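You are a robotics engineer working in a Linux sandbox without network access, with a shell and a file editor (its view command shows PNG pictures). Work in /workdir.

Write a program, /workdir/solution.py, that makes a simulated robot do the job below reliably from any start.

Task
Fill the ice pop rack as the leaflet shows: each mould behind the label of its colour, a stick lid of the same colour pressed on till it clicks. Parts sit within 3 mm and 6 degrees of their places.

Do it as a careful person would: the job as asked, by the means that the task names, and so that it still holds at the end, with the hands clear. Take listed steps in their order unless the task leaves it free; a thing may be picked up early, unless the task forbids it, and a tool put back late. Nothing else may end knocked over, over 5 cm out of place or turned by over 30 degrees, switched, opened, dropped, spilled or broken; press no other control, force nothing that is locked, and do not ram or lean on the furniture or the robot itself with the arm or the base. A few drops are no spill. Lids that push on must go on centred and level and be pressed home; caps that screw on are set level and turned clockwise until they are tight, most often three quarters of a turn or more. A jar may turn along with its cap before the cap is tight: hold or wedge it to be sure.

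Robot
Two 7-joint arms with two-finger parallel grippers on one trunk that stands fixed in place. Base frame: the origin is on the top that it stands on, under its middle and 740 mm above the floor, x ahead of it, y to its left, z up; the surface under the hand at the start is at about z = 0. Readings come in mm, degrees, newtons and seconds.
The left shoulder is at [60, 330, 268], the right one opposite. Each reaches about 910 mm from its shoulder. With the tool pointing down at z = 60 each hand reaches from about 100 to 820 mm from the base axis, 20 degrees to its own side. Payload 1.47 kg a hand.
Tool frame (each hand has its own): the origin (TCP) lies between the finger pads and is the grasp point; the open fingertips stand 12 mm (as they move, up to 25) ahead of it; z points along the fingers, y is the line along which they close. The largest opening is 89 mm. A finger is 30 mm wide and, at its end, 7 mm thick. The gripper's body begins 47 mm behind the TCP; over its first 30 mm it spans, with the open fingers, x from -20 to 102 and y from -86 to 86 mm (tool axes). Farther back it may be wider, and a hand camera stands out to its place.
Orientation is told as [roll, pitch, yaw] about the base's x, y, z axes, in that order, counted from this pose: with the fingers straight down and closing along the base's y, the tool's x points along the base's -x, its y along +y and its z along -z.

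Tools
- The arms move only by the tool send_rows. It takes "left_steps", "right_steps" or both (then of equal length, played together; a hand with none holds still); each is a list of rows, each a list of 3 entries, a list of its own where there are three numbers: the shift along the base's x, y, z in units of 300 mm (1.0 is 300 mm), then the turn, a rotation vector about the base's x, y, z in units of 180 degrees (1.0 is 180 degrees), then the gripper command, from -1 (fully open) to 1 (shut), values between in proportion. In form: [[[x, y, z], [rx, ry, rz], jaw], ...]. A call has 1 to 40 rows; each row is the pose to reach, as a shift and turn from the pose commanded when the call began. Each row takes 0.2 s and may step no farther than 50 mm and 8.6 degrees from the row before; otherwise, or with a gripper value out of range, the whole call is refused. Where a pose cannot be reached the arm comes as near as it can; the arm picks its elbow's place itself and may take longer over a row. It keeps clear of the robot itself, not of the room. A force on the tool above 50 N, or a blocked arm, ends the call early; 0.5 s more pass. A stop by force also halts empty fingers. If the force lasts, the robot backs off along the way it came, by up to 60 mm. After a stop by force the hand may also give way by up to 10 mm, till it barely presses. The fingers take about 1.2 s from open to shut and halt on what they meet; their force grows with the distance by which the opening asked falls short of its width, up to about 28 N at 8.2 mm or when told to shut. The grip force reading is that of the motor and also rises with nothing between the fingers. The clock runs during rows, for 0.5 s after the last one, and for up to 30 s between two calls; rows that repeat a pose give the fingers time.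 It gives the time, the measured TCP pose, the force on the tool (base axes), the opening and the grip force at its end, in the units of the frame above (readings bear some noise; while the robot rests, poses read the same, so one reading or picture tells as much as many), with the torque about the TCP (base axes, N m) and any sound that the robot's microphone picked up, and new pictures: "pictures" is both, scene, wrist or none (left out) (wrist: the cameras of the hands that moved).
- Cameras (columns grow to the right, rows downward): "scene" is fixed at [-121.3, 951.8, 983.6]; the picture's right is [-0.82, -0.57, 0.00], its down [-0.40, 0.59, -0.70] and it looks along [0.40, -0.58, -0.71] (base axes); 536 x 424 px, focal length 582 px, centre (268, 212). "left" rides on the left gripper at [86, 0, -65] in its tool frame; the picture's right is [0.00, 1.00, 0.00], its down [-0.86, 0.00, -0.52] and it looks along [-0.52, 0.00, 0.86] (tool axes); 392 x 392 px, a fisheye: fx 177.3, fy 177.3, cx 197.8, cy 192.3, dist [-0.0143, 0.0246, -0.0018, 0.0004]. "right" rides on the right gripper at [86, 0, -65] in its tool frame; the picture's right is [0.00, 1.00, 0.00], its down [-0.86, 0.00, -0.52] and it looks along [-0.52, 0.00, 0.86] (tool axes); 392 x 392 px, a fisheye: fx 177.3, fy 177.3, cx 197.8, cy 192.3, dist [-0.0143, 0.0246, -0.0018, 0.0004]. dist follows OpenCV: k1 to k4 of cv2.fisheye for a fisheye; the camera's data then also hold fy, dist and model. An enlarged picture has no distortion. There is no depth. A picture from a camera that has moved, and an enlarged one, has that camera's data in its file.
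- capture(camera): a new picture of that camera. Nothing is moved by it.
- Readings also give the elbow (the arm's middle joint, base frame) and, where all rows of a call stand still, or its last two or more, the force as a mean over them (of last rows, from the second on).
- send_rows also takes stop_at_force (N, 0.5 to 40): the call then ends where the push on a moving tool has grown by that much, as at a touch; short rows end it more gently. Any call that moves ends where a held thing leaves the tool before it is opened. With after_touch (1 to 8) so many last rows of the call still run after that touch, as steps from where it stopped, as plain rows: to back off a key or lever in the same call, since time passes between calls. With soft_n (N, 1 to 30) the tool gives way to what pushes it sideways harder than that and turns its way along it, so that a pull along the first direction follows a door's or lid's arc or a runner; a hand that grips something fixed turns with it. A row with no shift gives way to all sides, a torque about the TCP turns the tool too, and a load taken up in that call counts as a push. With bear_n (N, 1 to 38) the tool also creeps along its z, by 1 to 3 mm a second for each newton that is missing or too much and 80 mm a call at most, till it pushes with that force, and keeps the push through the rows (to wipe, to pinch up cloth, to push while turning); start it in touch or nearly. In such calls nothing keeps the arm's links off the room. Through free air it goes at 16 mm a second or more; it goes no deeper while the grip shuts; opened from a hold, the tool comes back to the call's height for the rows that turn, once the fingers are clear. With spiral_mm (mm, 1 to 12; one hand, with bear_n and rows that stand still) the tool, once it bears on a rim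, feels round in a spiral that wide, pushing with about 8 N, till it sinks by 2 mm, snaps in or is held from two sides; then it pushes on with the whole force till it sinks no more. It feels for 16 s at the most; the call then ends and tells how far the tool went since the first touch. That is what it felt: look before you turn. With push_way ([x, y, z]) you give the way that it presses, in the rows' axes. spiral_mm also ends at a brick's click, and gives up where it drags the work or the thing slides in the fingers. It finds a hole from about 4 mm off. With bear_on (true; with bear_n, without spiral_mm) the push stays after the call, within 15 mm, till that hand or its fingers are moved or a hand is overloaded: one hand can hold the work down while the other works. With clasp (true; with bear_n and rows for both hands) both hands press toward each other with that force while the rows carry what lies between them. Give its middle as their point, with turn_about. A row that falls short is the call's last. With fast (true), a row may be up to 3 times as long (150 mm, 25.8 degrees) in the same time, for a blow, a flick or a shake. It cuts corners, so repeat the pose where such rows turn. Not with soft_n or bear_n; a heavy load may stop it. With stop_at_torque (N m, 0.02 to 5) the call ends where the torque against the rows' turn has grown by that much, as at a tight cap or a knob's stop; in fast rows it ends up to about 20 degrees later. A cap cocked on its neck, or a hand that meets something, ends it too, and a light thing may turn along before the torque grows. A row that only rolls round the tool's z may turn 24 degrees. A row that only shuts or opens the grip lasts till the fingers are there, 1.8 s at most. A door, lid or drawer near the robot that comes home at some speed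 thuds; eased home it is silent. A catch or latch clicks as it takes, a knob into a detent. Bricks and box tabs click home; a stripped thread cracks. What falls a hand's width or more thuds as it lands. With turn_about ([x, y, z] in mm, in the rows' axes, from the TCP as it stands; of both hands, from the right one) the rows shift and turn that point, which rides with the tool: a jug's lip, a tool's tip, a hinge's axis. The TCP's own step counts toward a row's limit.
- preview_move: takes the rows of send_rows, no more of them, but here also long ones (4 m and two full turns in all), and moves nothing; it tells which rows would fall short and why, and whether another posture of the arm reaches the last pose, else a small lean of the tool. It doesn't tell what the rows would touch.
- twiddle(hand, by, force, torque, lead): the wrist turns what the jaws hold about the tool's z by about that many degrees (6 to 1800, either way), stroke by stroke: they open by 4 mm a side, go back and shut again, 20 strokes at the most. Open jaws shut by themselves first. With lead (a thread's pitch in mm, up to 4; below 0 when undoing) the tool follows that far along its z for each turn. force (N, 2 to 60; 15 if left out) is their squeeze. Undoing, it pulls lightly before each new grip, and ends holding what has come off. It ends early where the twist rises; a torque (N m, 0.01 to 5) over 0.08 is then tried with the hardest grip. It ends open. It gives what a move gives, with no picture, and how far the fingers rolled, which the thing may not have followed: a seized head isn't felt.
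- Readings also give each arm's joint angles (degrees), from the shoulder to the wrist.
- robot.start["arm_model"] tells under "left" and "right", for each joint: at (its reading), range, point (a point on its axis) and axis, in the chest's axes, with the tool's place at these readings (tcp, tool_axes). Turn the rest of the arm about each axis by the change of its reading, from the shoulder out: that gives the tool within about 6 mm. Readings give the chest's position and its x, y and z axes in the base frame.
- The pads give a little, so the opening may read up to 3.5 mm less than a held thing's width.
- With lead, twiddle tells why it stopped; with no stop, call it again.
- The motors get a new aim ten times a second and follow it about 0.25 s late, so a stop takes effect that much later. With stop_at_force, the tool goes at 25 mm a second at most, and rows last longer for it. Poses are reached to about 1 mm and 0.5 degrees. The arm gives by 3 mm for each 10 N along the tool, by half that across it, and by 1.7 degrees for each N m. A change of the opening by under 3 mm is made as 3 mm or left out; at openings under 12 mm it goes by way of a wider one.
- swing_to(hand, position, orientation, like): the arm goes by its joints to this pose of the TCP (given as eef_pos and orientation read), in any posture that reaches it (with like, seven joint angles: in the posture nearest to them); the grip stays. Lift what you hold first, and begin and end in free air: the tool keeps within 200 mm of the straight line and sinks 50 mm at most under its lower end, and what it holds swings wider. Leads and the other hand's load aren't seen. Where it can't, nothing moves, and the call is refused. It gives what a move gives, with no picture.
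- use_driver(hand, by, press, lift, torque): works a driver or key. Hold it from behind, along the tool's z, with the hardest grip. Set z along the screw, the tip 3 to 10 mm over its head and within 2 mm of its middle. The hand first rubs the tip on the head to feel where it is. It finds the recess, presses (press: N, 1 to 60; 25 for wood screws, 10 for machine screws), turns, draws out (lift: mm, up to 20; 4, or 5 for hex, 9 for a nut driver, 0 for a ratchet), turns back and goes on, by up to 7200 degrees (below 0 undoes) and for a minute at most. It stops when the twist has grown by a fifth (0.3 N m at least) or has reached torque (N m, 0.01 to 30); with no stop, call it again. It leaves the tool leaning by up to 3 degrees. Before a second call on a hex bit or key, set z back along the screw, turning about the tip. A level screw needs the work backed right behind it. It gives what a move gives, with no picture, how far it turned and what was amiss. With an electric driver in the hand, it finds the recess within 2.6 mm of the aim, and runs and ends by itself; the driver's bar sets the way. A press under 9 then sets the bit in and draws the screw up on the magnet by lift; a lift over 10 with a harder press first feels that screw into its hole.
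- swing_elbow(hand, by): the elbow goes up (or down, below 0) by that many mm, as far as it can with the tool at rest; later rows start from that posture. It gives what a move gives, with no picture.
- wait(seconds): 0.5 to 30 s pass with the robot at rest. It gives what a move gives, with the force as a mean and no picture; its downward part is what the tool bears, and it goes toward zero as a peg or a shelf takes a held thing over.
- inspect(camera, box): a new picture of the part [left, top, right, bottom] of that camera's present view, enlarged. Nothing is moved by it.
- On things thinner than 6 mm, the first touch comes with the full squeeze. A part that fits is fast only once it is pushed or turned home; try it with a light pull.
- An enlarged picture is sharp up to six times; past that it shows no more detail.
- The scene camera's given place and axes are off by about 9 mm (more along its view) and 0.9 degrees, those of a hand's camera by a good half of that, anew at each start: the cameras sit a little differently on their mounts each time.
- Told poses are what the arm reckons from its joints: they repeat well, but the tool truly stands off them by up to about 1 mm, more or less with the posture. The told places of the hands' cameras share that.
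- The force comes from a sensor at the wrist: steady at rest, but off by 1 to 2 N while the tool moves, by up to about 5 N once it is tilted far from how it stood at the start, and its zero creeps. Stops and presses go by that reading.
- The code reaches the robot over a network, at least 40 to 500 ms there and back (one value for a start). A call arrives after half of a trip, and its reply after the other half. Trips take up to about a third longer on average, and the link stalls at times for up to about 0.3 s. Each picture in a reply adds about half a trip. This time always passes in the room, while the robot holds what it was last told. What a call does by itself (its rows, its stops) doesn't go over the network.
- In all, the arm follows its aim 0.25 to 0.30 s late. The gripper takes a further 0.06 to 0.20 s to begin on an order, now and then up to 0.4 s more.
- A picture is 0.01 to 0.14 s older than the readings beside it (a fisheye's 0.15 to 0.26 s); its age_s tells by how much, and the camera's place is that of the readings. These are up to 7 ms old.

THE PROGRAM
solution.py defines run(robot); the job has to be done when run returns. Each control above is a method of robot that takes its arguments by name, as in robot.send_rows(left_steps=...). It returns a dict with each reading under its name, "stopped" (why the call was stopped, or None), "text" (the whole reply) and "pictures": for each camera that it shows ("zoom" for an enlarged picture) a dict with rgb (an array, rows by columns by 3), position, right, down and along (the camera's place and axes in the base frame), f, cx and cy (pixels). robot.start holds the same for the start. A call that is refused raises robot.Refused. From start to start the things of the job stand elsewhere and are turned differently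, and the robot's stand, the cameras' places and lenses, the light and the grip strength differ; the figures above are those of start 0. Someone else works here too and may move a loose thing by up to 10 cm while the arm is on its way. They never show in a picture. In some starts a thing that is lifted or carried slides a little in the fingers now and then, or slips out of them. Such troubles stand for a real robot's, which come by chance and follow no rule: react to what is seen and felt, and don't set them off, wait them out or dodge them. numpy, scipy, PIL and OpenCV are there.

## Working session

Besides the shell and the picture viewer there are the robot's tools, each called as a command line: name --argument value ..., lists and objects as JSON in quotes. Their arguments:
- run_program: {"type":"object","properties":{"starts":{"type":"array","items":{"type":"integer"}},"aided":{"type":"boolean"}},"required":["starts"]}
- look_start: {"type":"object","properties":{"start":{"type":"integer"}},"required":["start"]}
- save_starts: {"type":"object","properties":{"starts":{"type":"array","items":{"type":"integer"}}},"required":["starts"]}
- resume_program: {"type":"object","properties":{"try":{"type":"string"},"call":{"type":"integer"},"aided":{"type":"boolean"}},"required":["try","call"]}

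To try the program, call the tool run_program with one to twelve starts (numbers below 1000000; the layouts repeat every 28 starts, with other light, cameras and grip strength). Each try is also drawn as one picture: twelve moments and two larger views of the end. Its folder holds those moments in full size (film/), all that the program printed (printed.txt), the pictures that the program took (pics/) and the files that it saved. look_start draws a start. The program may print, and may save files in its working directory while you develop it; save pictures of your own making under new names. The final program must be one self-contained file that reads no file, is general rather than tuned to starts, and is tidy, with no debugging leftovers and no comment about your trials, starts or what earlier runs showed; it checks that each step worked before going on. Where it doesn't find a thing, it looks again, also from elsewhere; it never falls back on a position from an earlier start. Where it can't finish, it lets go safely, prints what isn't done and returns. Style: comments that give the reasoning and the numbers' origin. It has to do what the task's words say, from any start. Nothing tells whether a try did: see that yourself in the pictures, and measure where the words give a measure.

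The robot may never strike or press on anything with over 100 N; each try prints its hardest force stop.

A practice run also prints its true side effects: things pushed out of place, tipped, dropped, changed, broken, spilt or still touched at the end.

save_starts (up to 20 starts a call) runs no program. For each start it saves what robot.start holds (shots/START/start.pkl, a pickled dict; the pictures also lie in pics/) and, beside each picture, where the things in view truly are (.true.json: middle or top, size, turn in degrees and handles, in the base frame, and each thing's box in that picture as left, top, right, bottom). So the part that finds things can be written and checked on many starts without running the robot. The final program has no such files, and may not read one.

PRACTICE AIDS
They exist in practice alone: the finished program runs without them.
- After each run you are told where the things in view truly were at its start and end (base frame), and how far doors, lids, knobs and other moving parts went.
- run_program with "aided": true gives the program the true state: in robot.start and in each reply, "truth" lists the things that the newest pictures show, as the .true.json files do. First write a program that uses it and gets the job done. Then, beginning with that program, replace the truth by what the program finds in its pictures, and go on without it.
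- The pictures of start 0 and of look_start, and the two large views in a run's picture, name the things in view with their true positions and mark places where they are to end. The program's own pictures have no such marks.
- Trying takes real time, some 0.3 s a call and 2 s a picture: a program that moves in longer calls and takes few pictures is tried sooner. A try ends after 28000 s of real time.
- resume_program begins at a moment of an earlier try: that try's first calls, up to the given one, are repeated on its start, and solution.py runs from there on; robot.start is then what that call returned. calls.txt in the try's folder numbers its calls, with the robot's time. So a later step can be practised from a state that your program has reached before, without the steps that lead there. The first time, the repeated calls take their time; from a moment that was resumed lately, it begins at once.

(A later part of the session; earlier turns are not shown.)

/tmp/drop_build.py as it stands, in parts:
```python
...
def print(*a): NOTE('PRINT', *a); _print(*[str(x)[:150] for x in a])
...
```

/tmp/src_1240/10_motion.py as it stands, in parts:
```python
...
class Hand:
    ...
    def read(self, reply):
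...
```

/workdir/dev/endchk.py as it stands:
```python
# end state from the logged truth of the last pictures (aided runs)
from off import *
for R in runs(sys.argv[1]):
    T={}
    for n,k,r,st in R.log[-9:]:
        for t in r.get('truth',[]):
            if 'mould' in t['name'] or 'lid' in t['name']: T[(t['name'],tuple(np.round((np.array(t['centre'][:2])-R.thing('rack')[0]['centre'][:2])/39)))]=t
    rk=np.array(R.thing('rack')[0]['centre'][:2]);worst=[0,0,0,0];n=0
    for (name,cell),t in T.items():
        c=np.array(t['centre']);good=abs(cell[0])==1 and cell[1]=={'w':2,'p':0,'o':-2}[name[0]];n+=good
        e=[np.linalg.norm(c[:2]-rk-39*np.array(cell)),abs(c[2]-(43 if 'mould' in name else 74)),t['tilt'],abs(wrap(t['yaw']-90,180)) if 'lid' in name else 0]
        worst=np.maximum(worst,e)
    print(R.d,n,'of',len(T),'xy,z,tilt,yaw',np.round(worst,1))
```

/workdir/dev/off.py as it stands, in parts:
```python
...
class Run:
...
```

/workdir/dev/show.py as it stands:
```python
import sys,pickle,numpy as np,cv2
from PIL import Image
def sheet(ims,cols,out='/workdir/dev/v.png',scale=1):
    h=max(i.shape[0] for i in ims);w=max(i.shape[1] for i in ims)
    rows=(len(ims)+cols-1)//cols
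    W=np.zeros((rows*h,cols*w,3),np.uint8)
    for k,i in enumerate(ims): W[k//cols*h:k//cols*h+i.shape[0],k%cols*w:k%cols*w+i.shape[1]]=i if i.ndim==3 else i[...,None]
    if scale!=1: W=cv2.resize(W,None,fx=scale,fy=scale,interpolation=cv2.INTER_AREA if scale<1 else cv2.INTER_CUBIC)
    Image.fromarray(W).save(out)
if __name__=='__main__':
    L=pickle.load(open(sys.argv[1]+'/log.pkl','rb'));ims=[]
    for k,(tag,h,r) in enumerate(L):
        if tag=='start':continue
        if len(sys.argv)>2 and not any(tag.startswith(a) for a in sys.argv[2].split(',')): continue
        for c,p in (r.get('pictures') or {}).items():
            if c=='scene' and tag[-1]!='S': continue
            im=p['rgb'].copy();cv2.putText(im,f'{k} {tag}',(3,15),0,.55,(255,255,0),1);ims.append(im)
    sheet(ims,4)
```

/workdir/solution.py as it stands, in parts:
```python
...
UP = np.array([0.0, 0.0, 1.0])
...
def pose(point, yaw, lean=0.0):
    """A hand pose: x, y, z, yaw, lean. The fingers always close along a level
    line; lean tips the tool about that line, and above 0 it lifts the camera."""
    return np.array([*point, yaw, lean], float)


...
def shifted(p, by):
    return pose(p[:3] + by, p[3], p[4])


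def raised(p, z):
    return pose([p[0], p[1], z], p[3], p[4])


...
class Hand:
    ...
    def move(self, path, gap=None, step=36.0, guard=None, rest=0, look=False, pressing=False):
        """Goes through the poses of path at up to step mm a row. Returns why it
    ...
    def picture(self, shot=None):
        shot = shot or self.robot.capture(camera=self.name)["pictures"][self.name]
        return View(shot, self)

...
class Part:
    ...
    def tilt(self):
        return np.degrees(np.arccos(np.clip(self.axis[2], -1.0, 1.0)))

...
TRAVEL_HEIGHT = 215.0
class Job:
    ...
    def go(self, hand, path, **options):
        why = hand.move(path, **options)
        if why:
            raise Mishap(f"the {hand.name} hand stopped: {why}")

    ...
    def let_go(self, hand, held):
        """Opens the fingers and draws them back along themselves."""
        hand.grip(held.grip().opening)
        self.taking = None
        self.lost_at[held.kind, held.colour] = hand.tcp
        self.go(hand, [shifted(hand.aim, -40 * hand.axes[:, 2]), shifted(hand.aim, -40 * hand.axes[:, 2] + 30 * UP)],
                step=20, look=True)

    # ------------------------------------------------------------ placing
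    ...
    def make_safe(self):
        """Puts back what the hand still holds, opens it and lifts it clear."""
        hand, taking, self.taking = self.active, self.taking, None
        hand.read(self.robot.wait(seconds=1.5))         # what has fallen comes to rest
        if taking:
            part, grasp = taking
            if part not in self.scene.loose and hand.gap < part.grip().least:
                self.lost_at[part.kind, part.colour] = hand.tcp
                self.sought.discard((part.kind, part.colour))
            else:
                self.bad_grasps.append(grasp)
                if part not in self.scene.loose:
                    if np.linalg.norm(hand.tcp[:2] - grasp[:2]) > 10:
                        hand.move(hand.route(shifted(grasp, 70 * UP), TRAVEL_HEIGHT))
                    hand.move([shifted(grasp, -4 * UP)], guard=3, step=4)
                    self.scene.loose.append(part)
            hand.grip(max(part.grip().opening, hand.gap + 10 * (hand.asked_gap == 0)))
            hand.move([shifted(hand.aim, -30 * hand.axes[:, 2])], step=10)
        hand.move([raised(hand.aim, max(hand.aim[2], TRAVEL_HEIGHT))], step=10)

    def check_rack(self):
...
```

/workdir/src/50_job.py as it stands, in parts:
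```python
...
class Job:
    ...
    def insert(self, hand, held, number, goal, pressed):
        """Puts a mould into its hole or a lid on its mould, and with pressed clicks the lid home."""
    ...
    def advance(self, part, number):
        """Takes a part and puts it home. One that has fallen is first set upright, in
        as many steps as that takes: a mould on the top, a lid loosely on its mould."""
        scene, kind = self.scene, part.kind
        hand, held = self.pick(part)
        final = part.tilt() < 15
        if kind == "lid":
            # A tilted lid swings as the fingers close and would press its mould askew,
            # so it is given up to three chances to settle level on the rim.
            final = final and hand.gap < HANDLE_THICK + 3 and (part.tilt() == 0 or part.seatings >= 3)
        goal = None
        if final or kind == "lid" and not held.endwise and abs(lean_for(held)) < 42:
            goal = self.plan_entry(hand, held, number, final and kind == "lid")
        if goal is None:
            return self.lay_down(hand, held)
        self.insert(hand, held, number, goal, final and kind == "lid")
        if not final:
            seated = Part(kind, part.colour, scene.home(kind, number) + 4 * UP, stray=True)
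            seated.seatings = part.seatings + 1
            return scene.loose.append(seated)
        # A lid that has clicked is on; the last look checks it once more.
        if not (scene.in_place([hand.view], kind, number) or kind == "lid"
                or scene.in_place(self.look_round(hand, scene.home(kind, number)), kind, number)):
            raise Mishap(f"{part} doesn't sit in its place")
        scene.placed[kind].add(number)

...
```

```bash
cd /workdir; for s in 84 86 88; do echo == $s; grep -n "PRINT\|measured\| lay \|gap" runs/027_start$s/notes.txt | cut -c1-130 | grep -A6 "PRINT" | head -70; done; cd dev; OMP_NUM_THREADS=1 timeout 200 python3 endchk.py '027_*'
```

```text
== 84
36:#47 PRINT the left hand stopped: INJECTED the held thing left the tool
43:#69 measured the purple mould [487.5 380.9  55. ] [0.76 0.13 0.63] 0.75
45:#76 measured the purple mould [487.6 380.9  55.3] [0.76 0.13 0.64] 0.74
48:#80 PRINT the left hand stopped: stopped in row 7 (left hand): the force on the tool changed by as much as was asked; the comma
51:#97 measured the purple mould [489.4 393.   51.9] [0.78 0.26 0.56] 0.73
53:#102 gap 41.2
54:#103 lay [371.4 381.2  67.9 127.1  55. ] [ 0.   -0.01  1.  ]
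58:#115 measured the purple mould [379.1 368.6  66.6] [ 0. -0.  1.] 0.66
60:#121 gap 41.5
73:#138 gap 41.5
83:#155 PRINT the white mould isn't between the fingers
87:#174 gap 41.5
98:#190 gap 41.5
110:#207 gap 41.5
123:#224 gap 7.2
124:#227 PRINT the right hand stopped: INJECTED the held thing left the tool
137:#250 gap 6.8
147:#268 measured the orange lid [349.   73.1  82.8] [-0. -0.  1.] 0.7
149:#273 gap 6.8
155:#288 measured the orange lid [348.9  71.7  83. ] [-0. -0.  1.] 0.7
157:#293 gap 6.8
163:#308 measured the orange lid [348.2  72.6  83.3] [-0. -0.  1.] 0.68
--
180:#340 PRINT the right hand stopped: INJECTED the held thing left the tool
185:#363 measured the purple lid [294.2 -55.5  18.4] [ 0.12 -0.92 -0.37] 0.53
187:#372 measured the purple lid [294.3 -55.5  19.5] [ 0.11 -0.9  -0.42] 0.55
189:#377 gap 2.8
190:#378 lay [ 336.7 -489.8   32.9 -294.1   -9.1] [0.37 0.83 0.41]
194:#391 measured the purple lid [ 352.6 -462.    21.7] [0.47 0.79 0.39] 0.47
196:#397 gap 7.2
205:#409 PRINT the right hand stopped: fell short
208:#426 measured the purple lid [348.7 151.7  82.8] [-0.  0.  1.] 0.67
210:#432 gap 7.2
218:#448 measured the purple lid [348.8 151.2  83.4] [-0.  0.  1.] 0.71
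220:#453 gap 7.2
228:#469 measured the purple lid [348.8 150.9  83.1] [0. 0. 1.] 0.68
230:#474 gap 6.8
--
381:#769 PRINT the right hand stopped: INJECTED the held thing left the tool
385:#792 measured the white lid [323.4 201.3  71.8] [ 0.93 -0.04  0.37] 0.54
387:#799 measured the white lid [323.3 200.9  72.1] [ 0.95 -0.03  0.31] 0.54
389:#805 gap 10.8
390:#806 lay [381.  398.4  58.7 222.4   0. ] [-0.67  0.74  0.  ]
394:#818 measured the white lid [374.7 404.5  21.8] [-0.66  0.66  0.35] 0.64
396:#823 gap 7.2
--
443:#911 PRINT all done: six moulds are in place with their lids clicked on
== 86
69:#97 PRINT the left hand stopped: INJECTED the held thing left the tool
74:#119 measured the purple mould [373.5 213.8  21.8] [0.85 0.52 0.06] 0.67
76:#126 measured the purple mould [373.4 214.3  21.9] [0.85 0.53 0.06] 0.68
78:#131 gap 40.8
79:#132 lay [347.5 235.   66.7 279.2 -55. ] [ 0.02 -0.11  0.99]
83:#145 measured the purple mould [349.3 224.1  67.1] [-0.  0.  1.] 0.71
85:#150 gap 41.6
--
150:#271 PRINT the right hand stopped: INJECTED the held thing left the tool
169:#299 measured the purple lid [ 320.5 -248.2   63.4] [-0.08 -0.19  0.98] 0.77
171:#305 gap 6.8
179:#321 measured the purple lid [348.3   1.1  82.7] [0. 0. 1.] 0.66
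181:#326 gap 7.2
189:#342 measured the purple lid [348.    0.4  82.5] [-0. -0.  1.] 0.67
191:#347 gap 6.8
--
260:#483 PRINT the right hand stopped: INJECTED the held thing left the tool
268:#511 measured the orange lid [ 255.6 -131.6   59.5] [ 0. -0.  1.] 0.65
270:#516 gap 7.2
280:#533 measured the orange lid [271.  -78.1  83.1] [-0. -0.  1.] 0.7
282:#538 gap 7.2
290:#554 measured the orange lid [270.8 -77.   83.5] [-0. -0.  1.] 0.7
292:#559 gap 6.8
--
362:#700 PRINT the right hand stopped: INJECTED the held thing left the tool
368:#739 measured the white lid [ 239.9 -395.3   23.5] [ 0.03  0.91 -0.4 ] 0.66
370:#749 measured the white lid [ 237.8 -395.2   23.8] [ 0.1   0.91 -0.41] 0.65
372:#754 gap 3.2
373:#755 lay [ 333.5 -495.    31.3 -294.2    1.6] [0.37 0.83 0.41]
377:#767 measured the white lid [ 349.6 -458.    23.9] [0.41 0.84 0.35] 0.64
379:#773 gap 6.8
--
428:#862 PRINT all done: six moulds are in place with their lids clicked on
== 88
55:#80 PRINT the left hand stopped: INJECTED the held thing left the tool
60:#102 measured the white mould [279.6 262.1 101.7] [0.27 0.76 0.58] 0.64
62:#109 measured the white mould [279.5 261.9 101.4] [0.27 0.77 0.58] 0.64
64:#114 gap 41.6
65:#115 lay [349.9 459.9  73.5  84.2   0.6] [-0. -0.  1.]
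69:#127 measured the white mould [349.  459.4  64.7] [ 0. -0.  1.] 0.73
71:#133 gap 41.6
--
193:#359 PRINT the right hand stopped: INJECTED the held thing left the tool
198:#382 measured the white lid [370.9 172.  114.5] [-0.27  0.23 -0.94] 0.3
200:#388 measured the white lid [267.7 184.1  79.1] [ 0.39 -0.21  0.89] 0.32
204:#407 measured the white lid [267.7 137.2  65.2] [-0.5  -0.69  0.52] 0.32
210:#420 measured the white lid [ 304.1 -137.5   22.3] [-0.68  0.55 -0.48] 0.36
212:#426 measured the white lid [305.8  19.6  69.8] [ 0.76 -0.47  0.44] 0.31
219:#446 measured the white lid [302.  166.5 119.7] [-0.03 -0.27  0.96] 0.32
--
249:#541 PRINT the right hand stopped: fell short
252:#558 measured the white lid [347.8 178.   82.6] [-0. -0.  1.] 0.61
254:#564 gap 7.3
262:#580 measured the white lid [348.7 178.9  83.3] [-0. -0.  1.] 0.62
264:#586 gap 7.3
274:#603 measured the white lid [348.7 177.9  83.5] [-0. -0.  1.] 0.62
276:#609 gap 6.8
--
290:#638 PRINT the right hand stopped: INJECTED the held thing left the tool
294:#661 measured the orange lid [250.7 -16.4 100.3] [-0. -0.  1.] 0.72
296:#670 measured the orange lid [250.1 -16.4 100.3] [-0.  0.  1.] 0.7
298:#675 gap 7.3
306:#692 measured the orange lid [270.8  22.1  82.9] [-0.  0.  1.] 0.7
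308:#697 gap 7.3
316:#713 measured the orange lid [271.3  20.4  82.4] [-0. -0.  1.] 0.71
--
343:#768 PRINT the right hand stopped: INJECTED the held thing left the tool
347:#791 measured the purple lid [162.2 -84.7  21.5] [-0.83  0.23 -0.5 ] 0.54
349:#799 measured the purple lid [160.  -85.3  21.5] [-0.87  0.2  -0.45] 0.49
351:#804 gap 12.3
352:#805 lay [ 379.8 -402.2   63.1 -162.4    0. ] [-0.3   0.95  0.  ]
356:#817 measured the purple lid [ 377.1 -399.7   18.1] [-0.29  0.83 -0.48] 0.61
358:#823 gap 12.1
--
427:#1046 PRINT no loose white lid is to be seen
432:#1072 measured the white lid [267.2 179.1  79.7] [ 0.02 -0.6   0.8 ] 0.32
435:#1084 measured the white lid [269.6 179.9  86.3] [ 0.09 -0.51  0.85] 0.34
439:#1105 measured the white lid [ 302.3 -140.    20.6] [-0.76  0.4  -0.51] 0.36
445:#1143 measured the white lid [ 302.5 -139.2   20.2] [-0.74  0.5  -0.45] 0.41
449:#1166 PRINT no loose white lid is to be seen
456:#1173 PRINT not done: the lid in the front row's left hole
027_start84 12 of 12 xy,z,tilt,yaw [1.4 0.  0.  3. ]
027_start86 12 of 12 xy,z,tilt,yaw [1. 0. 0. 1.]
027_start88 11 of 12 xy,z,tilt,yaw [  9.5  50.  113.   84. ]
```

View /workdir/runs/027_start88/film.png

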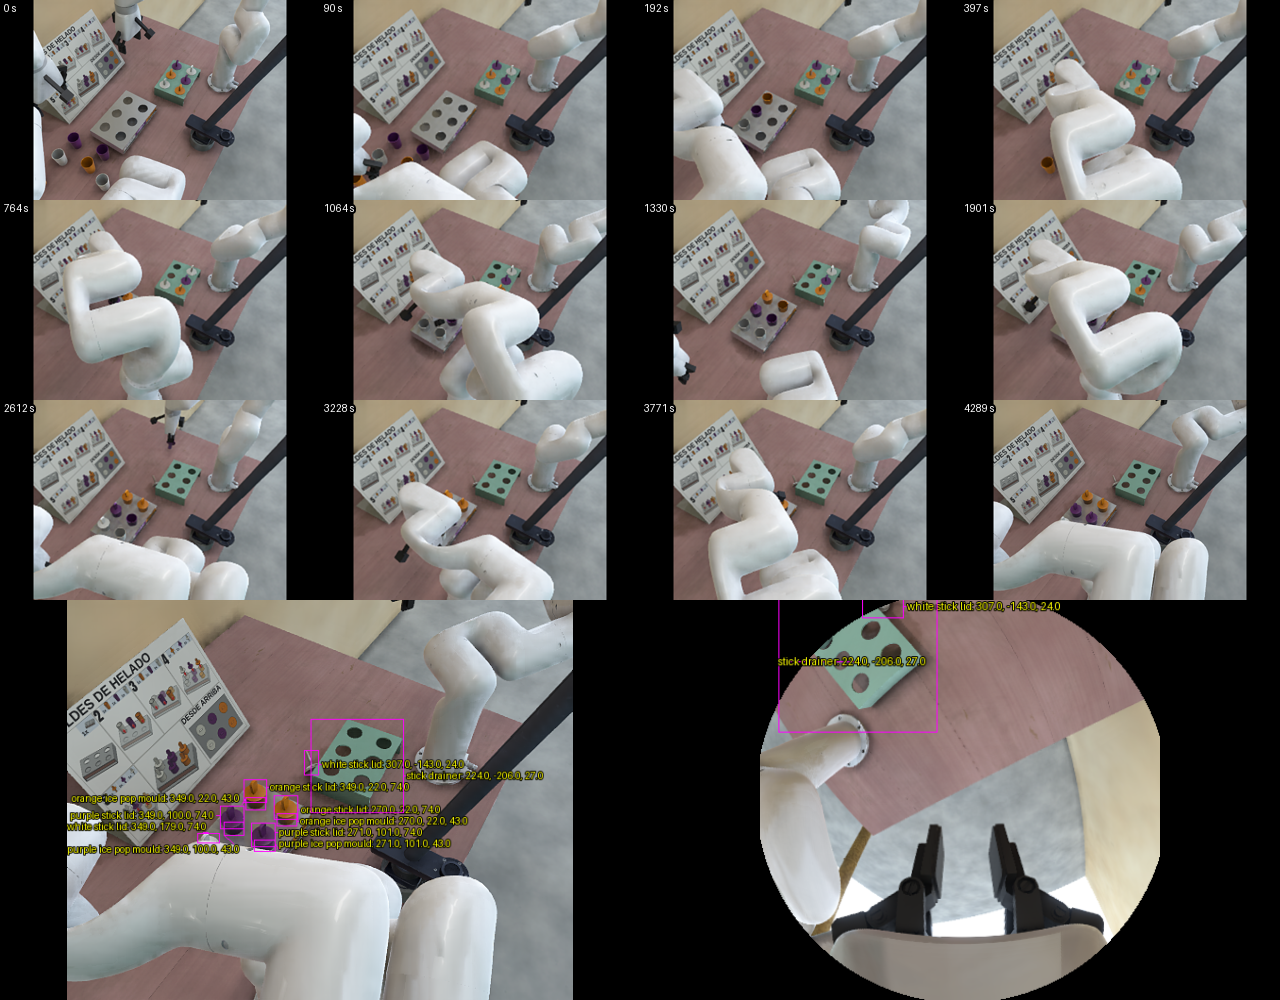

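```bash
cd /workdir && sed -i 's/(part.tilt() == 0 or part.seatings >= 3)/(part.tilt() < 1 or part.seatings >= 3)/' src/50_job.py && grep -n "tilt() [=><]* 0\|tilt())\|0 < part.tilt" src/*.py; sed -n 196,207p runs/027_start84/notes.txt | cut -c1-170; sed -n 240,250p runs/027_start88/notes.txt | cut -c1-170; cat > /tmp/q.py <<'E'
import sys; sys.path.insert(0,'/workdir/dev')
from off import *
for d,a in (('027_start84',409),('027_start88',541)):
    R=Run(d)
    for i in range(a-4,a+3):
        n,k,r,st=R.log[i]
        print(i,n,st[:4],r.get('right_eef_pos'),r.get('right_orientation'),r.get('right_joint angles'),r.get('stopped'), len(k.get('right_steps',[])), np.round(np.array(k.get('right_steps',[[[0,0,0]]])[-1][0])*300))
    print(R.log[a][2]['text'][:700])
E
cd dev; OMP_NUM_THREADS=1 timeout 200 python3 /tmp/q.py
```

```text
src/48_scene.py:139:        NOTE("strays", kind, colour, np.round(middle), [(round(s, 2), np.round(p.at).tolist(), round(p.tilt())) for s, p in found[:3]])
src/50_job.py:148:            if part.kind == "mould" and part.tilt() > 0:
src/50_job.py:150:            if 0 < part.tilt() < 7:                     # within the error of the fit, it stands
src/50_job.py:335:                track_held(hand, held, kind == "mould" or attempt or self.taking[0].tilt())
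#397 gap 7.2
#401 rack [309.3, 148.6, 0.1] [0.72]
#401 held [-6.   1.5  0. ] 0.56 0.57 [19.6 -0.  28.2] [-0.53 -0.   -0.85]
#402 rack [309.8, 148.4, -0.1] [0.69]
#402 held [ 4.  -1.5  0. ] 0.63 0.74 [16.  -0.2 28.5] [-0.53 -0.   -0.85]
#403 rack [309.9, 148.5, -0.1] [0.69]
#403 held [0. 0. 0.] 0.57 0.74 [16.3 -0.2 28.2] [-0.53 -0.   -0.85]
#406    t=1042.7 ['_move', 'insert'] stopped in row 8 (right hand): the force on the tool changed by as muc 
#406 touch 1.9 [-0.7  0.3  0.6] 6.8
#409 PRINT the right hand stopped: fell short
#418 rack [309.8, 150.0, -0.0] [0.68 0.71 0.78]
#426 strays lid purple [349. 148.] [(np.float64(0.67), [349.0, 151.0, 83.0], 3)]
#527   seen lid white [ 190.8 -271.8   58. ] 0.78 0.94 0.74
#528 grasp the white lid [ 190.8 -268.5   92.1  -90.   -25. ]
#531 gap 7.3
#534 rack [309.0, 99.4, 0.3] [0.95]
#534 held [0. 0. 0.] 0.74 0.87 [11.  -0.5 32.1] [-0.42 -0.   -0.91]
#535 rack [308.9, 99.4, 0.2] [0.87]
#535 held [0. 0. 0.] 0.71 0.82 [11.  -0.3 32.1] [-0.42  0.   -0.91]
#538    t=1828.9 ['_move', 'insert'] stopped in row 8 (right hand): the force on the tool changed by as muc 
#538 touch 1.4 [0.4 0.7 1. ] 7.3
#541 PRINT the right hand stopped: fell short
#550 rack [309.3, 99.8, 0.2] [0.67 0.73 0.77]
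405 send_rows ['move', '_move', 'insert', 'advance'] [348.6, 149.3, 123.7] [-0.4, -32.0, -90.2] [45.8, 56.9, 38.5, 56.5, -38.5, 107.1, -11.6] None 10 [  0.   0. -46.]
406 send_rows ['move', '_move', 'insert', 'advance'] [349.0, 150.0, 115.4] [-0.4, -31.9, -90.2] [45.8, 57.5, 38.2, 56.9, -38.6, 106.3, -11.4] stopped in row 8 (right hand): the force on the tool changed by as much as was asked; the commanded pose now lies on the row's line, as far along as the tool got 11 [  0.   0. -16.]
407 send_rows ['move', '_move', 'grip', 'let_go'] [348.9, 149.9, 115.4] [-0.4, -31.9, -90.2] [45.8, 57.5, 38.2, 56.9, -38.6, 106.3, -11.4] None 1 [0. 0. 0.]
408 send_rows ['move', '_move', 'go', 'let_go'] [349.0, 170.8, 179.1] [-0.4, -31.9, -90.2] [59.3, 66.7, 32.3, 23.9, -40.1, 122.9, -21.2] None 7 [ 0. 21. 64.]
409 send_rows ['move', '_move', 'go', 'park'] [347.7, 168.9, 190.0] [-0.3, -31.9, -90.1] [60.6, 67.0, 31.1, 21.1, -39.9, 124.7, -22.5] None 34 [ -69. -651.  121.]
410 wait ['make_safe', 'fill', 'work', 'run'] [348.2, 168.7, 190.1] [-0.3, -31.9, -90.2] [60.5, 67.0, 31.1, 21.1, -39.9, 124.7, -22.4] None 0 [0 0 0]
411 send_rows ['move', '_move', 'make_safe', 'fill'] [345.7, 167.2, 201.8] [-0.1, -31.7, -90.0] [60.3, 64.4, 28.7, 23.8, -37.2, 124.2, -22.4] None 4 [ 0.  0. 25.]
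clock: 1047.4
left_eef_pos: [279.6, 480.0, 299.4]
left_orientation: [0.4, -0.2, 119.8]
left_wrist_force: [-0.2, -0.6, 0.6]
left_wrist_torque: [0.1, -0.01, 0.01]
left_finger_gap: 32.0
left_finger_force: 0.0
left_joint angles: [-8.2, -45.1, -17.9, 140.3, -12.8, 84.0, -79.8]
left_elbow: [-113.1, 320.9, 510.0]
right_eef_pos: [347.7, 168.9, 190.0]
right_orientation: [-0.3, -31.9, -90.1]
right_wrist_force: [-1.0, 0.5, 0.0]
right_wrist_torque: [-0.1, -0.14, 0.03]
right_finger_gap: 32.0
right_finger_force: 0.0
right_joint angles: [60.6, 67.0, 31.1, 21.1, -39.9, 124.7, -22.5]
right_elbow: [178.1, -66.9, 341.1]
right hand out of reach, approached as far as the arm can: row 2 (row 2: the arm is stretch
537 send_rows ['move', '_move', 'insert', 'advance'] [347.6, 180.0, 124.7] [-0.2, -24.9, -89.8] [49.6, 53.9, 30.0, 57.2, -30.8, 98.6, -14.3] None 10 [ -0.  -0. -45.]
538 send_rows ['move', '_move', 'insert', 'advance'] [347.7, 181.2, 116.2] [-0.2, -24.9, -89.8] [49.6, 54.5, 29.9, 57.6, -30.9, 97.6, -14.0] stopped in row 8 (right hand): the force on the tool changed by as much as was asked; the commanded pose now lies on the row's line, as far along as the tool got 11 [  0.   1. -16.]
539 send_rows ['move', '_move', 'grip', 'let_go'] [347.6, 181.2, 116.1] [-0.2, -24.9, -89.8] [49.6, 54.5, 29.9, 57.6, -30.9, 97.6, -14.0] None 1 [0. 0. 0.]
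540 send_rows ['move', '_move', 'go', 'let_go'] [347.5, 197.8, 182.3] [-0.2, -24.9, -89.8] [58.1, 61.2, 26.9, 32.3, -31.4, 113.1, -19.7] None 7 [ 0. 17. 66.]
541 send_rows ['move', '_move', 'go', 'park'] [346.9, 196.6, 197.6] [-0.2, -24.7, -89.9] [61.9, 65.5, 23.8, 20.3, -31.0, 118.8, -23.0] None 34 [ -68. -678.  118.]
542 wait ['make_safe', 'fill', 'work', 'run'] [346.7, 196.7, 197.4] [-0.2, -24.8, -89.8] [61.4, 64.6, 23.8, 22.2, -30.6, 118.0, -22.6] None 0 [0 0 0]
543 send_rows ['move', '_move', 'make_safe', 'fill'] [345.4, 194.7, 209.5] [0.0, -24.5, -89.9] [61.6, 63.3, 22.9, 22.4, -29.8, 118.7, -22.8] None 3 [ 0.  0. 17.]
clock: 1834.0
left_eef_pos: [280.4, 479.7, 300.2]
left_orientation: [0.2, -0.4, 120.1]
left_wrist_force: [0.1, -0.5, -0.1]
left_wrist_torque: [0.04, 0.01, 0.03]
left_finger_gap: 31.9
left_finger_force: 0.0
left_joint angles: [9.7, -50.6, -28.7, 139.4, -22.1, 88.0, -68.4]
left_elbow: [-130.1, 388.2, 490.1]
right_eef_pos: [346.9, 196.6, 197.6]
right_orientation: [-0.2, -24.7, -89.9]
right_wrist_force: [0.7, 0.9, 0.2]
right_wrist_torque: [-0.11, 0.1, -0.04]
right_finger_gap: 31.9
right_finger_force: 0.1
right_joint angles: [61.9, 65.5, 23.8, 20.3, -31.0, 118.8, -23.0]
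right_elbow: [176.0, -67.0, 345.9]
right hand out of reach, approached as far as the arm can: row 2 (row 2: the arm is stretched
```

```bash
cd /workdir/dev && cat t_j.py; cat > /tmp/q.py <<'E'
import sys; sys.path.insert(0,'/workdir/dev')
from off import *
import re
for pat in ('022_*','023_*','024_*','025_*','026_*','027_*'):
    A=[];fail=0;side=0;tot=0
    for d in sorted(glob.glob('/workdir/runs/'+pat)):
        L=open(d+'/notes.txt').read().split('\n')
        for i,l in enumerate(L):
            if ' pressed ' in l:
                v=[np.array(x.split(),float) for x in re.findall(r'\[([^\]]*)\]',l)]
                t=[x for x in L[max(0,i-4):i] if ' touch ' in x][-1]
                A.append([float(t.split()[2]),np.hypot(*v[0][:2]),v[0][2]]); fail+='snap' not in l
    A=np.array(A);print(pat,len(A),'noclick',fail,'short',np.round(np.percentile(A[:,0],[5,50,95,100]),1),'side F',np.round(np.percentile(A[:,1],[50,95,100]),1),'Fz',np.round(np.percentile(A[:,2],[50,95,100]),1))
E
OMP_NUM_THREADS=1 timeout 200 python3 /tmp/q.py
```

```text
from off import *
import off
from multiprocessing import Pool
off.NOTE=lambda *a:None;cv2.setNumThreads(1)
for f in os.environ.get('X','').split(','):
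    if f: exec(open(f).read(),off.__dict__)
KIND=os.environ.get('KIND','mould');SIDE=int(os.environ.get('SIDE',1));OFF=float(os.environ.get('OFF',0))
D=[d for d in pickle.load(open('joint.pkl','rb')) if d.kind==KIND][::int(os.environ.get('EVERY',1))]
def one(k):
    d=D[k];H=Hand(types.SimpleNamespace(start=d.start),d.h);H.read(d.read);H.mount,H.white=d.cal;H.aim=pose(H.tcp,H.angles[2],H.angles[1]);H.view=View(d.p,H)
    rng=np.random.default_rng(k);true=np.array(d.t['centre'])+[0,0,33.3 if KIND=='mould' else 7.8]
    held=as_held(H,Part(KIND,d.t['name'].split()[0],true));held.at[0]+=rng.normal(0,0.7)+OFF*rng.choice([-1,1])
    S=off.Scene([H]);S.rack=d.rack+rng.normal(0,[.6,.6,.2]);S.placed=d.placed;S.labels=list(COLOURS)
    for _ in range(2): S.track_rack([H.view],held);off.track_held(H,held,SIDE)
    L=67 if KIND=='mould' else 8;lv=turn(H.angles[2]);hole=rack_point(d.rack,[*HOLES[d.num],HOME[KIND]])
    eb=(H.tcp+H.axes@(held.at-L*held.axis)-(true-L*UP))@lv;er=(S.home(KIND,d.num)-hole)@lv
    return eb[0],er[0],eb[0]-er[0],eb[1],er[1],eb[1]-er[1],np.hypot(*(eb-er)[:2])
with Pool(2) as P: E=np.array(P.map(one,range(len(D)),4))
W=np.array(['white' in d.t['name'] for d in D])
for nm,m in (('white',W),('other',~W)):
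    e=E[m];print(nm,m.sum(),'x held,rack,joint mean',e.mean(0)[:3].round(1),'sd',e.std(0)[:3].round(2),'| y mean',e.mean(0)[3:6].round(1),'sd',e.std(0)[3:6].round(2),'| r p90,p98,max',np.percentile(e[:,6],[90,98,100]).round(1))
022_* 6 noclick 0 short [1.  1.7 2.4 2.5] side F [3.6 5.4 5.9] Fz [19.  25.8 26.7]
023_* 72 noclick 0 short [0.3 1.2 2.4 6. ] side F [3.9 5.4 6.7] Fz [18.5 25.9 27.1]
024_* 72 noclick 0 short [-0.1  1.3  2.7  7.8] side F [3.5 5.3 7. ] Fz [19.2 25.2 28.4]
025_* 36 noclick 0 short [0.6 1.9 5.  5.7] side F [3.4 5.  5.4] Fz [19.2 26.7 28.4]
026_* 33 noclick 0 short [0.3 2.  3.8 4.2] side F [3.8 5.1 5.8] Fz [19.  25.4 27.1]
027_* 17 noclick 0 short [0.4 1.8 3.4 3.9] side F [4.  5.6 6.6] Fz [19.3 24.9 25. ]
```

```bash
cd /workdir/dev && for s in 0 1; do for o in 0 3; do echo SIDE=$s OFF=$o; KIND=lid SIDE=$s OFF=$o OMP_NUM_THREADS=1 timeout 250 python3 t_j.py; done; done; grep -h "held" ../runs/024_*/notes.txt | awk '{print $3,$4,$5}' | sed 's/\[ */[/' | awk '{print $1}' | sort | uniq -c
```

```text
SIDE=0 OFF=0
white 79 x held,rack,joint mean [-0.   0.4 -0.5] sd [0.65 0.56 0.83] | y mean [-0.  -0.3  0.3] sd [0.36 0.47 0.56] | r p90,p98,max [1.8 2.4 2.6]
other 167 x held,rack,joint mean [-0.   0.4 -0.4] sd [0.64 0.56 0.84] | y mean [-0.  -0.2  0.2] sd [0.37 0.4  0.47] | r p90,p98,max [1.6 2.3 2.9]
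SIDE=0 OFF=3
white 79 x held,rack,joint mean [-0.4  0.4 -0.8] sd [2.83 0.56 2.9 ] | y mean [-0.  -0.3  0.3] sd [0.36 0.47 0.56] | r p90,p98,max [4.1 4.7 5.2]
other 167 x held,rack,joint mean [-0.1  0.4 -0.5] sd [2.96 0.56 3.02] | y mean [-0.  -0.2  0.2] sd [0.37 0.4  0.47] | r p90,p98,max [4.2 5.  5.7]
SIDE=1 OFF=0
white 79 x held,rack,joint mean [-0.3  0.4 -0.7] sd [1.21 0.56 1.12] | y mean [-0.  -0.3  0.3] sd [0.36 0.47 0.56] | r p90,p98,max [2.2 2.9 4.4]
other 167 x held,rack,joint mean [0.6 0.4 0.3] sd [1.13 0.56 1.12] | y mean [-0.1 -0.2  0.2] sd [0.37 0.4  0.46] | r p90,p98,max [1.9 3.1 4.1]
SIDE=1 OFF=3
white 79 x held,rack,joint mean [ 0.1  0.4 -0.3] sd [1.98 0.56 1.98] | y mean [-0.  -0.3  0.3] sd [0.36 0.47 0.56] | r p90,p98,max [ 2.9  4.8 10.1]
other 167 x held,rack,joint mean [0.6 0.4 0.3] sd [1.17 0.56 1.14] | y mean [-0.1 -0.2  0.2] sd [0.37 0.4  0.47] | r p90,p98,max [1.8 3.3 4.7]
     13 [-2.
      1 [-4.
    135 [0.
    125 [2.
     37 [4.
      1 [6.
```

```bash
cd /workdir && python3 - <<'E'
import glob
def sub(a,b):
    n=0
    for f in glob.glob('src/*.py'):
        s=open(f).read()
        if a in s:
            n+=s.count(a); open(f,'w').write(s.replace(a,b))
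    assert n==1,(a,n)
sub('kind == "mould" or attempt or self.taking[0].tilt())','kind == "mould" or attempt > 0 or self.taking[0].tilt() > 1)')
sub('''        """Opens the fingers and draws them back along themselves."""
''','''        """Opens the fingers, draws them back along themselves and sets the hand upright."""
''')
sub('''        self.go(hand, [shifted(hand.aim, -40 * hand.axes[:, 2]), shifted(hand.aim, -40 * hand.axes[:, 2] + 30 * UP)],
                step=20, look=True)
''','''        back = shifted(hand.aim, -40 * hand.axes[:, 2])
        if hand.move([back, pose(back[:3] + 30 * UP, back[3])], step=20, look=True):
            hand.view = hand.picture()
''')
sub('''        hand.move([raised(hand.aim, max(hand.aim[2], TRAVEL_HEIGHT))], step=10)
''','''        clear = raised(hand.aim, max(hand.aim[2], TRAVEL_HEIGHT))
        hand.move([clear], step=10)
        # Near its shoulder a hand may need its lean; far out, a lean stretches the arm.
        if np.linalg.norm(clear[:2] - hand.shoulder) > 300:
            hand.move([pose(clear[:3], clear[3])])
''')
E
cat > dev/endw.py <<'E'

# ===== dev: a lying mould is first taken endwise =====
_orig_pg, _done = Job.plan_grasp, [0]
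def _pg(self, hand, part):
    keep = part.mishaps
    if part.kind == 'mould' and abs(part.tilt() - 90) < 35 and _done[0] % 2 == 0: part.mishaps = 2
    if part.kind == 'mould' and abs(part.tilt() - 90) < 35: _done[0] += 1
    try: return _orig_pg(self, hand, part)
    finally: part.mishaps = keep
Job.plan_grasp = _pg
E
(cat src/*.py dev/hook.py dev/drop.py; echo; echo 'NM, NL = 3, 1'; cat dev/endw.py) > solution.py; python3 -m py_compile solution.py
```

```text
(no output)
```

run_program --starts '[90,91,92,93]' --aided true

```text
start 90: the program ran to its end; ended at 2119 s after 816 calls; force stops 0; side effects: none; picture: runs/028_start90/film.png
truly, at the start (base frame, mm): white ice pop mould middle [458.0, 226.0, 34.0], turned 20.0 degrees; white ice pop mould middle [268.0, 353.0, 34.0], turned -94.0 degrees; purple ice pop mould middle [186.0, 52.0, 34.0], turned -105.0 degrees; purple ice pop mould middle [308.0, 139.0, 34.0], turned -115.0 degrees; orange ice pop mould middle [244.0, 239.0, 34.0], turned -134.0 degrees; orange ice pop mould middle [366.0, 268.0, 34.0], turned -113.0 degrees; white stick lid middle [300.0, -379.0, 51.0], turned -101.0 degrees; white stick lid middle [399.0, -266.0, 51.0], turned -101.0 degrees; purple stick lid middle [374.0, -394.0, 51.0], turned -101.0 degrees; purple stick lid middle [313.0, -315.0, 51.0], turned -101.0 degrees; orange stick lid middle [326.0, -251.0, 51.0], turned -101.0 degrees; orange stick lid middle [386.0, -330.0, 51.0], turned -101.0 degrees; stick drainer middle [350.0, -323.0, 27.0], turned -101.0 degrees; ice pop rack middle [310.0, -50.0, 25.0], turned -90.0 degrees; leaflet middle [605.0, -61.0, 133.0], turned -75.0 degrees
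truly, at the end (base frame, mm): white ice pop mould middle [271.0, 27.0, 43.0], turned 16.0 degrees; white ice pop mould middle [349.0, 28.0, 43.0], turned -72.0 degrees; purple ice pop mould middle [271.0, -50.0, 43.0], turned 171.0 degrees; purple ice pop mould middle [349.0, -50.0, 43.0], turned -39.0 degrees; orange ice pop mould middle [271.0, -129.0, 43.0], turned -140.0 degrees; orange ice pop mould middle [349.0, -129.0, 43.0], turned -108.0 degrees; white stick lid middle [271.0, 27.0, 74.0], turned -90.0 degrees; white stick lid middle [349.0, 28.0, 74.0], turned -90.0 degrees; purple stick lid middle [349.0, -50.0, 74.0], turned -90.0 degrees; purple stick lid middle [271.0, -50.0, 74.0], turned -90.0 degrees; orange stick lid middle [271.0, -129.0, 74.0], turned -90.0 degrees; orange stick lid middle [349.0, -129.0, 74.0], turned -90.0 degrees; stick drainer middle [355.0, -323.0, 27.0], turned -103.0 degrees
the white mould isn't between the fingers
the white mould is no longer where it was
the left hand stopped: INJECTED the held thing left the tool
the left hand stopped: INJECTED the held thing left the tool
the left hand stopped: INJECTED the held thing left the tool
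the fingers are 72.4 mm apart and don't hold the orange mould
the right hand stopped: INJECTED the held thing left the tool
there is no way to take the orange lid
the orange lid isn't where it seems to be
no loose orange lid is to be seen
all done: six moulds are in place with their lids clicked on

start 91: the program ran to its end; ended at 1731 s after 641 calls; force stops 0; side effects: none; picture: runs/028_start91/film.png
truly, at the start (base frame, mm): white ice pop mould middle [353.0, 283.0, 34.0], turned -86.0 degrees; white ice pop mould middle [282.0, 393.0, 34.0], turned -94.0 degrees; purple ice pop mould middle [205.0, 208.0, 34.0], turned -112.0 degrees; purple ice pop mould middle [279.0, 178.0, 34.0], turned -78.0 degrees; orange ice pop mould middle [199.0, 289.0, 34.0], turned -80.0 degrees; orange ice pop mould middle [442.0, 362.0, 34.0], turned -80.0 degrees; white stick lid middle [386.0, -366.0, 51.0], turned -76.0 degrees; white stick lid middle [426.0, -221.0, 51.0], turned -76.0 degrees; purple stick lid middle [459.0, -347.0, 51.0], turned -76.0 degrees; purple stick lid middle [370.0, -303.0, 51.0], turned -76.0 degrees; orange stick lid middle [354.0, -240.0, 51.0], turned -76.0 degrees; orange stick lid middle [442.0, -284.0, 51.0], turned -76.0 degrees; leaflet middle [528.0, 95.0, 133.0], turned -89.0 degrees; ice pop rack middle [310.0, 0.0, 25.0], turned -90.0 degrees; stick drainer middle [406.0, -294.0, 27.0], turned -76.0 degrees
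truly, at the end (base frame, mm): white ice pop mould middle [348.0, 78.0, 43.0], turned 119.0 degrees; white ice pop mould middle [271.0, 78.0, 43.0], turned -103.0 degrees; purple ice pop mould middle [271.0, 0.0, 43.0], turned 57.0 degrees; purple ice pop mould middle [349.0, -1.0, 43.0], turned -73.0 degrees; orange ice pop mould middle [271.0, -78.0, 43.0], turned -86.0 degrees; orange ice pop mould middle [348.0, -78.0, 43.0], turned -89.0 degrees; white stick lid middle [348.0, 78.0, 74.0], turned -90.0 degrees; white stick lid middle [271.0, 78.0, 74.0], turned -90.0 degrees; purple stick lid middle [271.0, 0.0, 74.0], turned -91.0 degrees; purple stick lid middle [349.0, -1.0, 74.0], turned -90.0 degrees; orange stick lid middle [348.0, -78.0, 74.0], turned -92.0 degrees; orange stick lid middle [271.0, -78.0, 74.0], turned -90.0 degrees; stick drainer middle [405.0, -294.0, 27.0], turned -76.0 degrees
the left hand stopped: INJECTED the held thing left the tool
the left hand stopped: stopped in row 6 (left hand): the force on the tool changed by as much as was asked; the commanded pose now lies on the row's l
the purple mould isn't between the fingers
the purple mould is no longer where it was
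the left hand stopped: INJECTED the held thing left the tool
the left hand stopped: INJECTED the held thing left the tool
the right hand stopped: INJECTED the held thing left the tool
all done: six moulds are in place with their lids clicked on

start 92: the program ran to its end; ended at 1739 s after 694 calls; force stops 0; side effects: none; picture: runs/028_start92/film.png
truly, at the start (base frame, mm): white ice pop mould middle [439.0, 178.0, 34.0], turned -51.0 degrees; white ice pop mould middle [143.0, 263.0, 34.0], turned 72.0 degrees; purple ice pop mould middle [246.0, 166.0, 34.0], turned -94.0 degrees; purple ice pop mould middle [434.0, 88.0, 34.0], turned -75.0 degrees; orange ice pop mould middle [320.0, 201.0, 34.0], turned -74.0 degrees; orange ice pop mould middle [266.0, 284.0, 34.0], turned -68.0 degrees; white stick lid middle [176.0, -391.0, 51.0], turned -105.0 degrees; white stick lid middle [283.0, -285.0, 51.0], turned -105.0 degrees; purple stick lid middle [249.0, -411.0, 51.0], turned -105.0 degrees; purple stick lid middle [194.0, -328.0, 51.0], turned -105.0 degrees; orange stick lid middle [211.0, -266.0, 51.0], turned -105.0 degrees; orange stick lid middle [266.0, -348.0, 51.0], turned -105.0 degrees; stick drainer middle [230.0, -338.0, 27.0], turned -105.0 degrees; leaflet middle [684.0, 12.0, 133.0], turned -88.0 degrees; ice pop rack middle [310.0, -50.0, 25.0], turned -90.0 degrees
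truly, at the end (base frame, mm): white ice pop mould middle [348.0, 28.0, 43.0], turned 42.0 degrees; white ice pop mould middle [271.0, 29.0, 43.0], turned 46.0 degrees; purple ice pop mould middle [349.0, -50.0, 43.0], turned -96.0 degrees; purple ice pop mould middle [270.0, -50.0, 43.0], turned -59.0 degrees; orange ice pop mould middle [349.0, -128.0, 43.0], turned -69.0 degrees; orange ice pop mould middle [271.0, -128.0, 43.0], turned 22.0 degrees; white stick lid middle [271.0, 29.0, 74.0], turned 90.0 degrees; white stick lid middle [348.0, 28.0, 74.0], turned -89.0 degrees; purple stick lid middle [349.0, -50.0, 74.0], turned -90.0 degrees; purple stick lid middle [270.0, -50.0, 74.0], turned -90.0 degrees; orange stick lid middle [271.0, -128.0, 74.0], turned -89.0 degrees; orange stick lid middle [349.0, -128.0, 74.0], turned -90.0 degrees; stick drainer middle [229.0, -338.0, 27.0], turned -105.0 degrees
the left hand stopped: INJECTED the held thing left the tool
the purple mould isn't between the fingers
the purple mould is no longer where it was
the left hand stopped: INJECTED the held thing left the tool
the left hand stopped: INJECTED the held thing left the tool
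the left hand stopped: stopped in row 6 (left hand): the force on the tool changed by as much as was asked; the commanded pose now lies on the row's l
the right hand stopped: INJECTED the held thing left the tool
all done: six moulds are in place with their lids clicked on

start 93: the program ran to its end; ended at 1550 s after 628 calls; force stops 0; side effects: none; picture: runs/028_start93/film.png
truly, at the start (base frame, mm): white ice pop mould middle [488.0, 283.0, 34.0], turned -86.0 degrees; white ice pop mould middle [187.0, 400.0, 34.0], turned -71.0 degrees; purple ice pop mould middle [219.0, 265.0, 34.0], turned -103.0 degrees; purple ice pop mould middle [418.0, 292.0, 34.0], turned -103.0 degrees; orange ice pop mould middle [391.0, 384.0, 34.0], turned -55.0 degrees; orange ice pop mould middle [290.0, 434.0, 34.0], turned -70.0 degrees; white stick lid middle [325.0, -244.0, 51.0], turned -81.0 degrees; white stick lid middle [379.0, -103.0, 51.0], turned -81.0 degrees; purple stick lid middle [399.0, -232.0, 51.0], turned -81.0 degrees; purple stick lid middle [315.0, -179.0, 51.0], turned -81.0 degrees; orange stick lid middle [305.0, -115.0, 51.0], turned -81.0 degrees; orange stick lid middle [389.0, -168.0, 51.0], turned -81.0 degrees; stick drainer middle [352.0, -174.0, 27.0], turned -81.0 degrees; ice pop rack middle [310.0, 100.0, 25.0], turned -90.0 degrees; leaflet middle [627.0, 120.0, 133.0], turned -90.0 degrees
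truly, at the end (base frame, mm): white ice pop mould middle [271.0, 178.0, 43.0], turned -172.0 degrees; white ice pop mould middle [349.0, 178.0, 43.0], turned 175.0 degrees; purple ice pop mould middle [270.0, 100.0, 43.0], turned -146.0 degrees; purple ice pop mould middle [349.0, 100.0, 43.0], turned -160.0 degrees; orange ice pop mould middle [349.0, 22.0, 43.0], turned -50.0 degrees; orange ice pop mould middle [271.0, 22.0, 43.0], turned -67.0 degrees; white stick lid middle [349.0, 178.0, 74.0], turned -90.0 degrees; white stick lid middle [271.0, 178.0, 74.0], turned -91.0 degrees; purple stick lid middle [349.0, 100.0, 74.0], turned -90.0 degrees; purple stick lid middle [270.0, 100.0, 74.0], turned -90.0 degrees; orange stick lid middle [349.0, 22.0, 74.0], turned -90.0 degrees; orange stick lid middle [271.0, 22.0, 74.0], turned -90.0 degrees; stick drainer middle [354.0, -174.0, 27.0], turned -82.0 degrees
the left hand stopped: INJECTED the held thing left the tool
the right hand can't look at [427. 359.]
the right hand can't look at [427. 360.]
the right hand can't look at [427. 359.]
the left hand stopped: INJECTED the held thing left the tool
the fingers are 6.8 mm apart and don't hold the orange mould
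the orange mould isn't where it seems to be
the right hand stopped: INJECTED the held thing left the tool
all done: six moulds are in place with their lids clicked on
```

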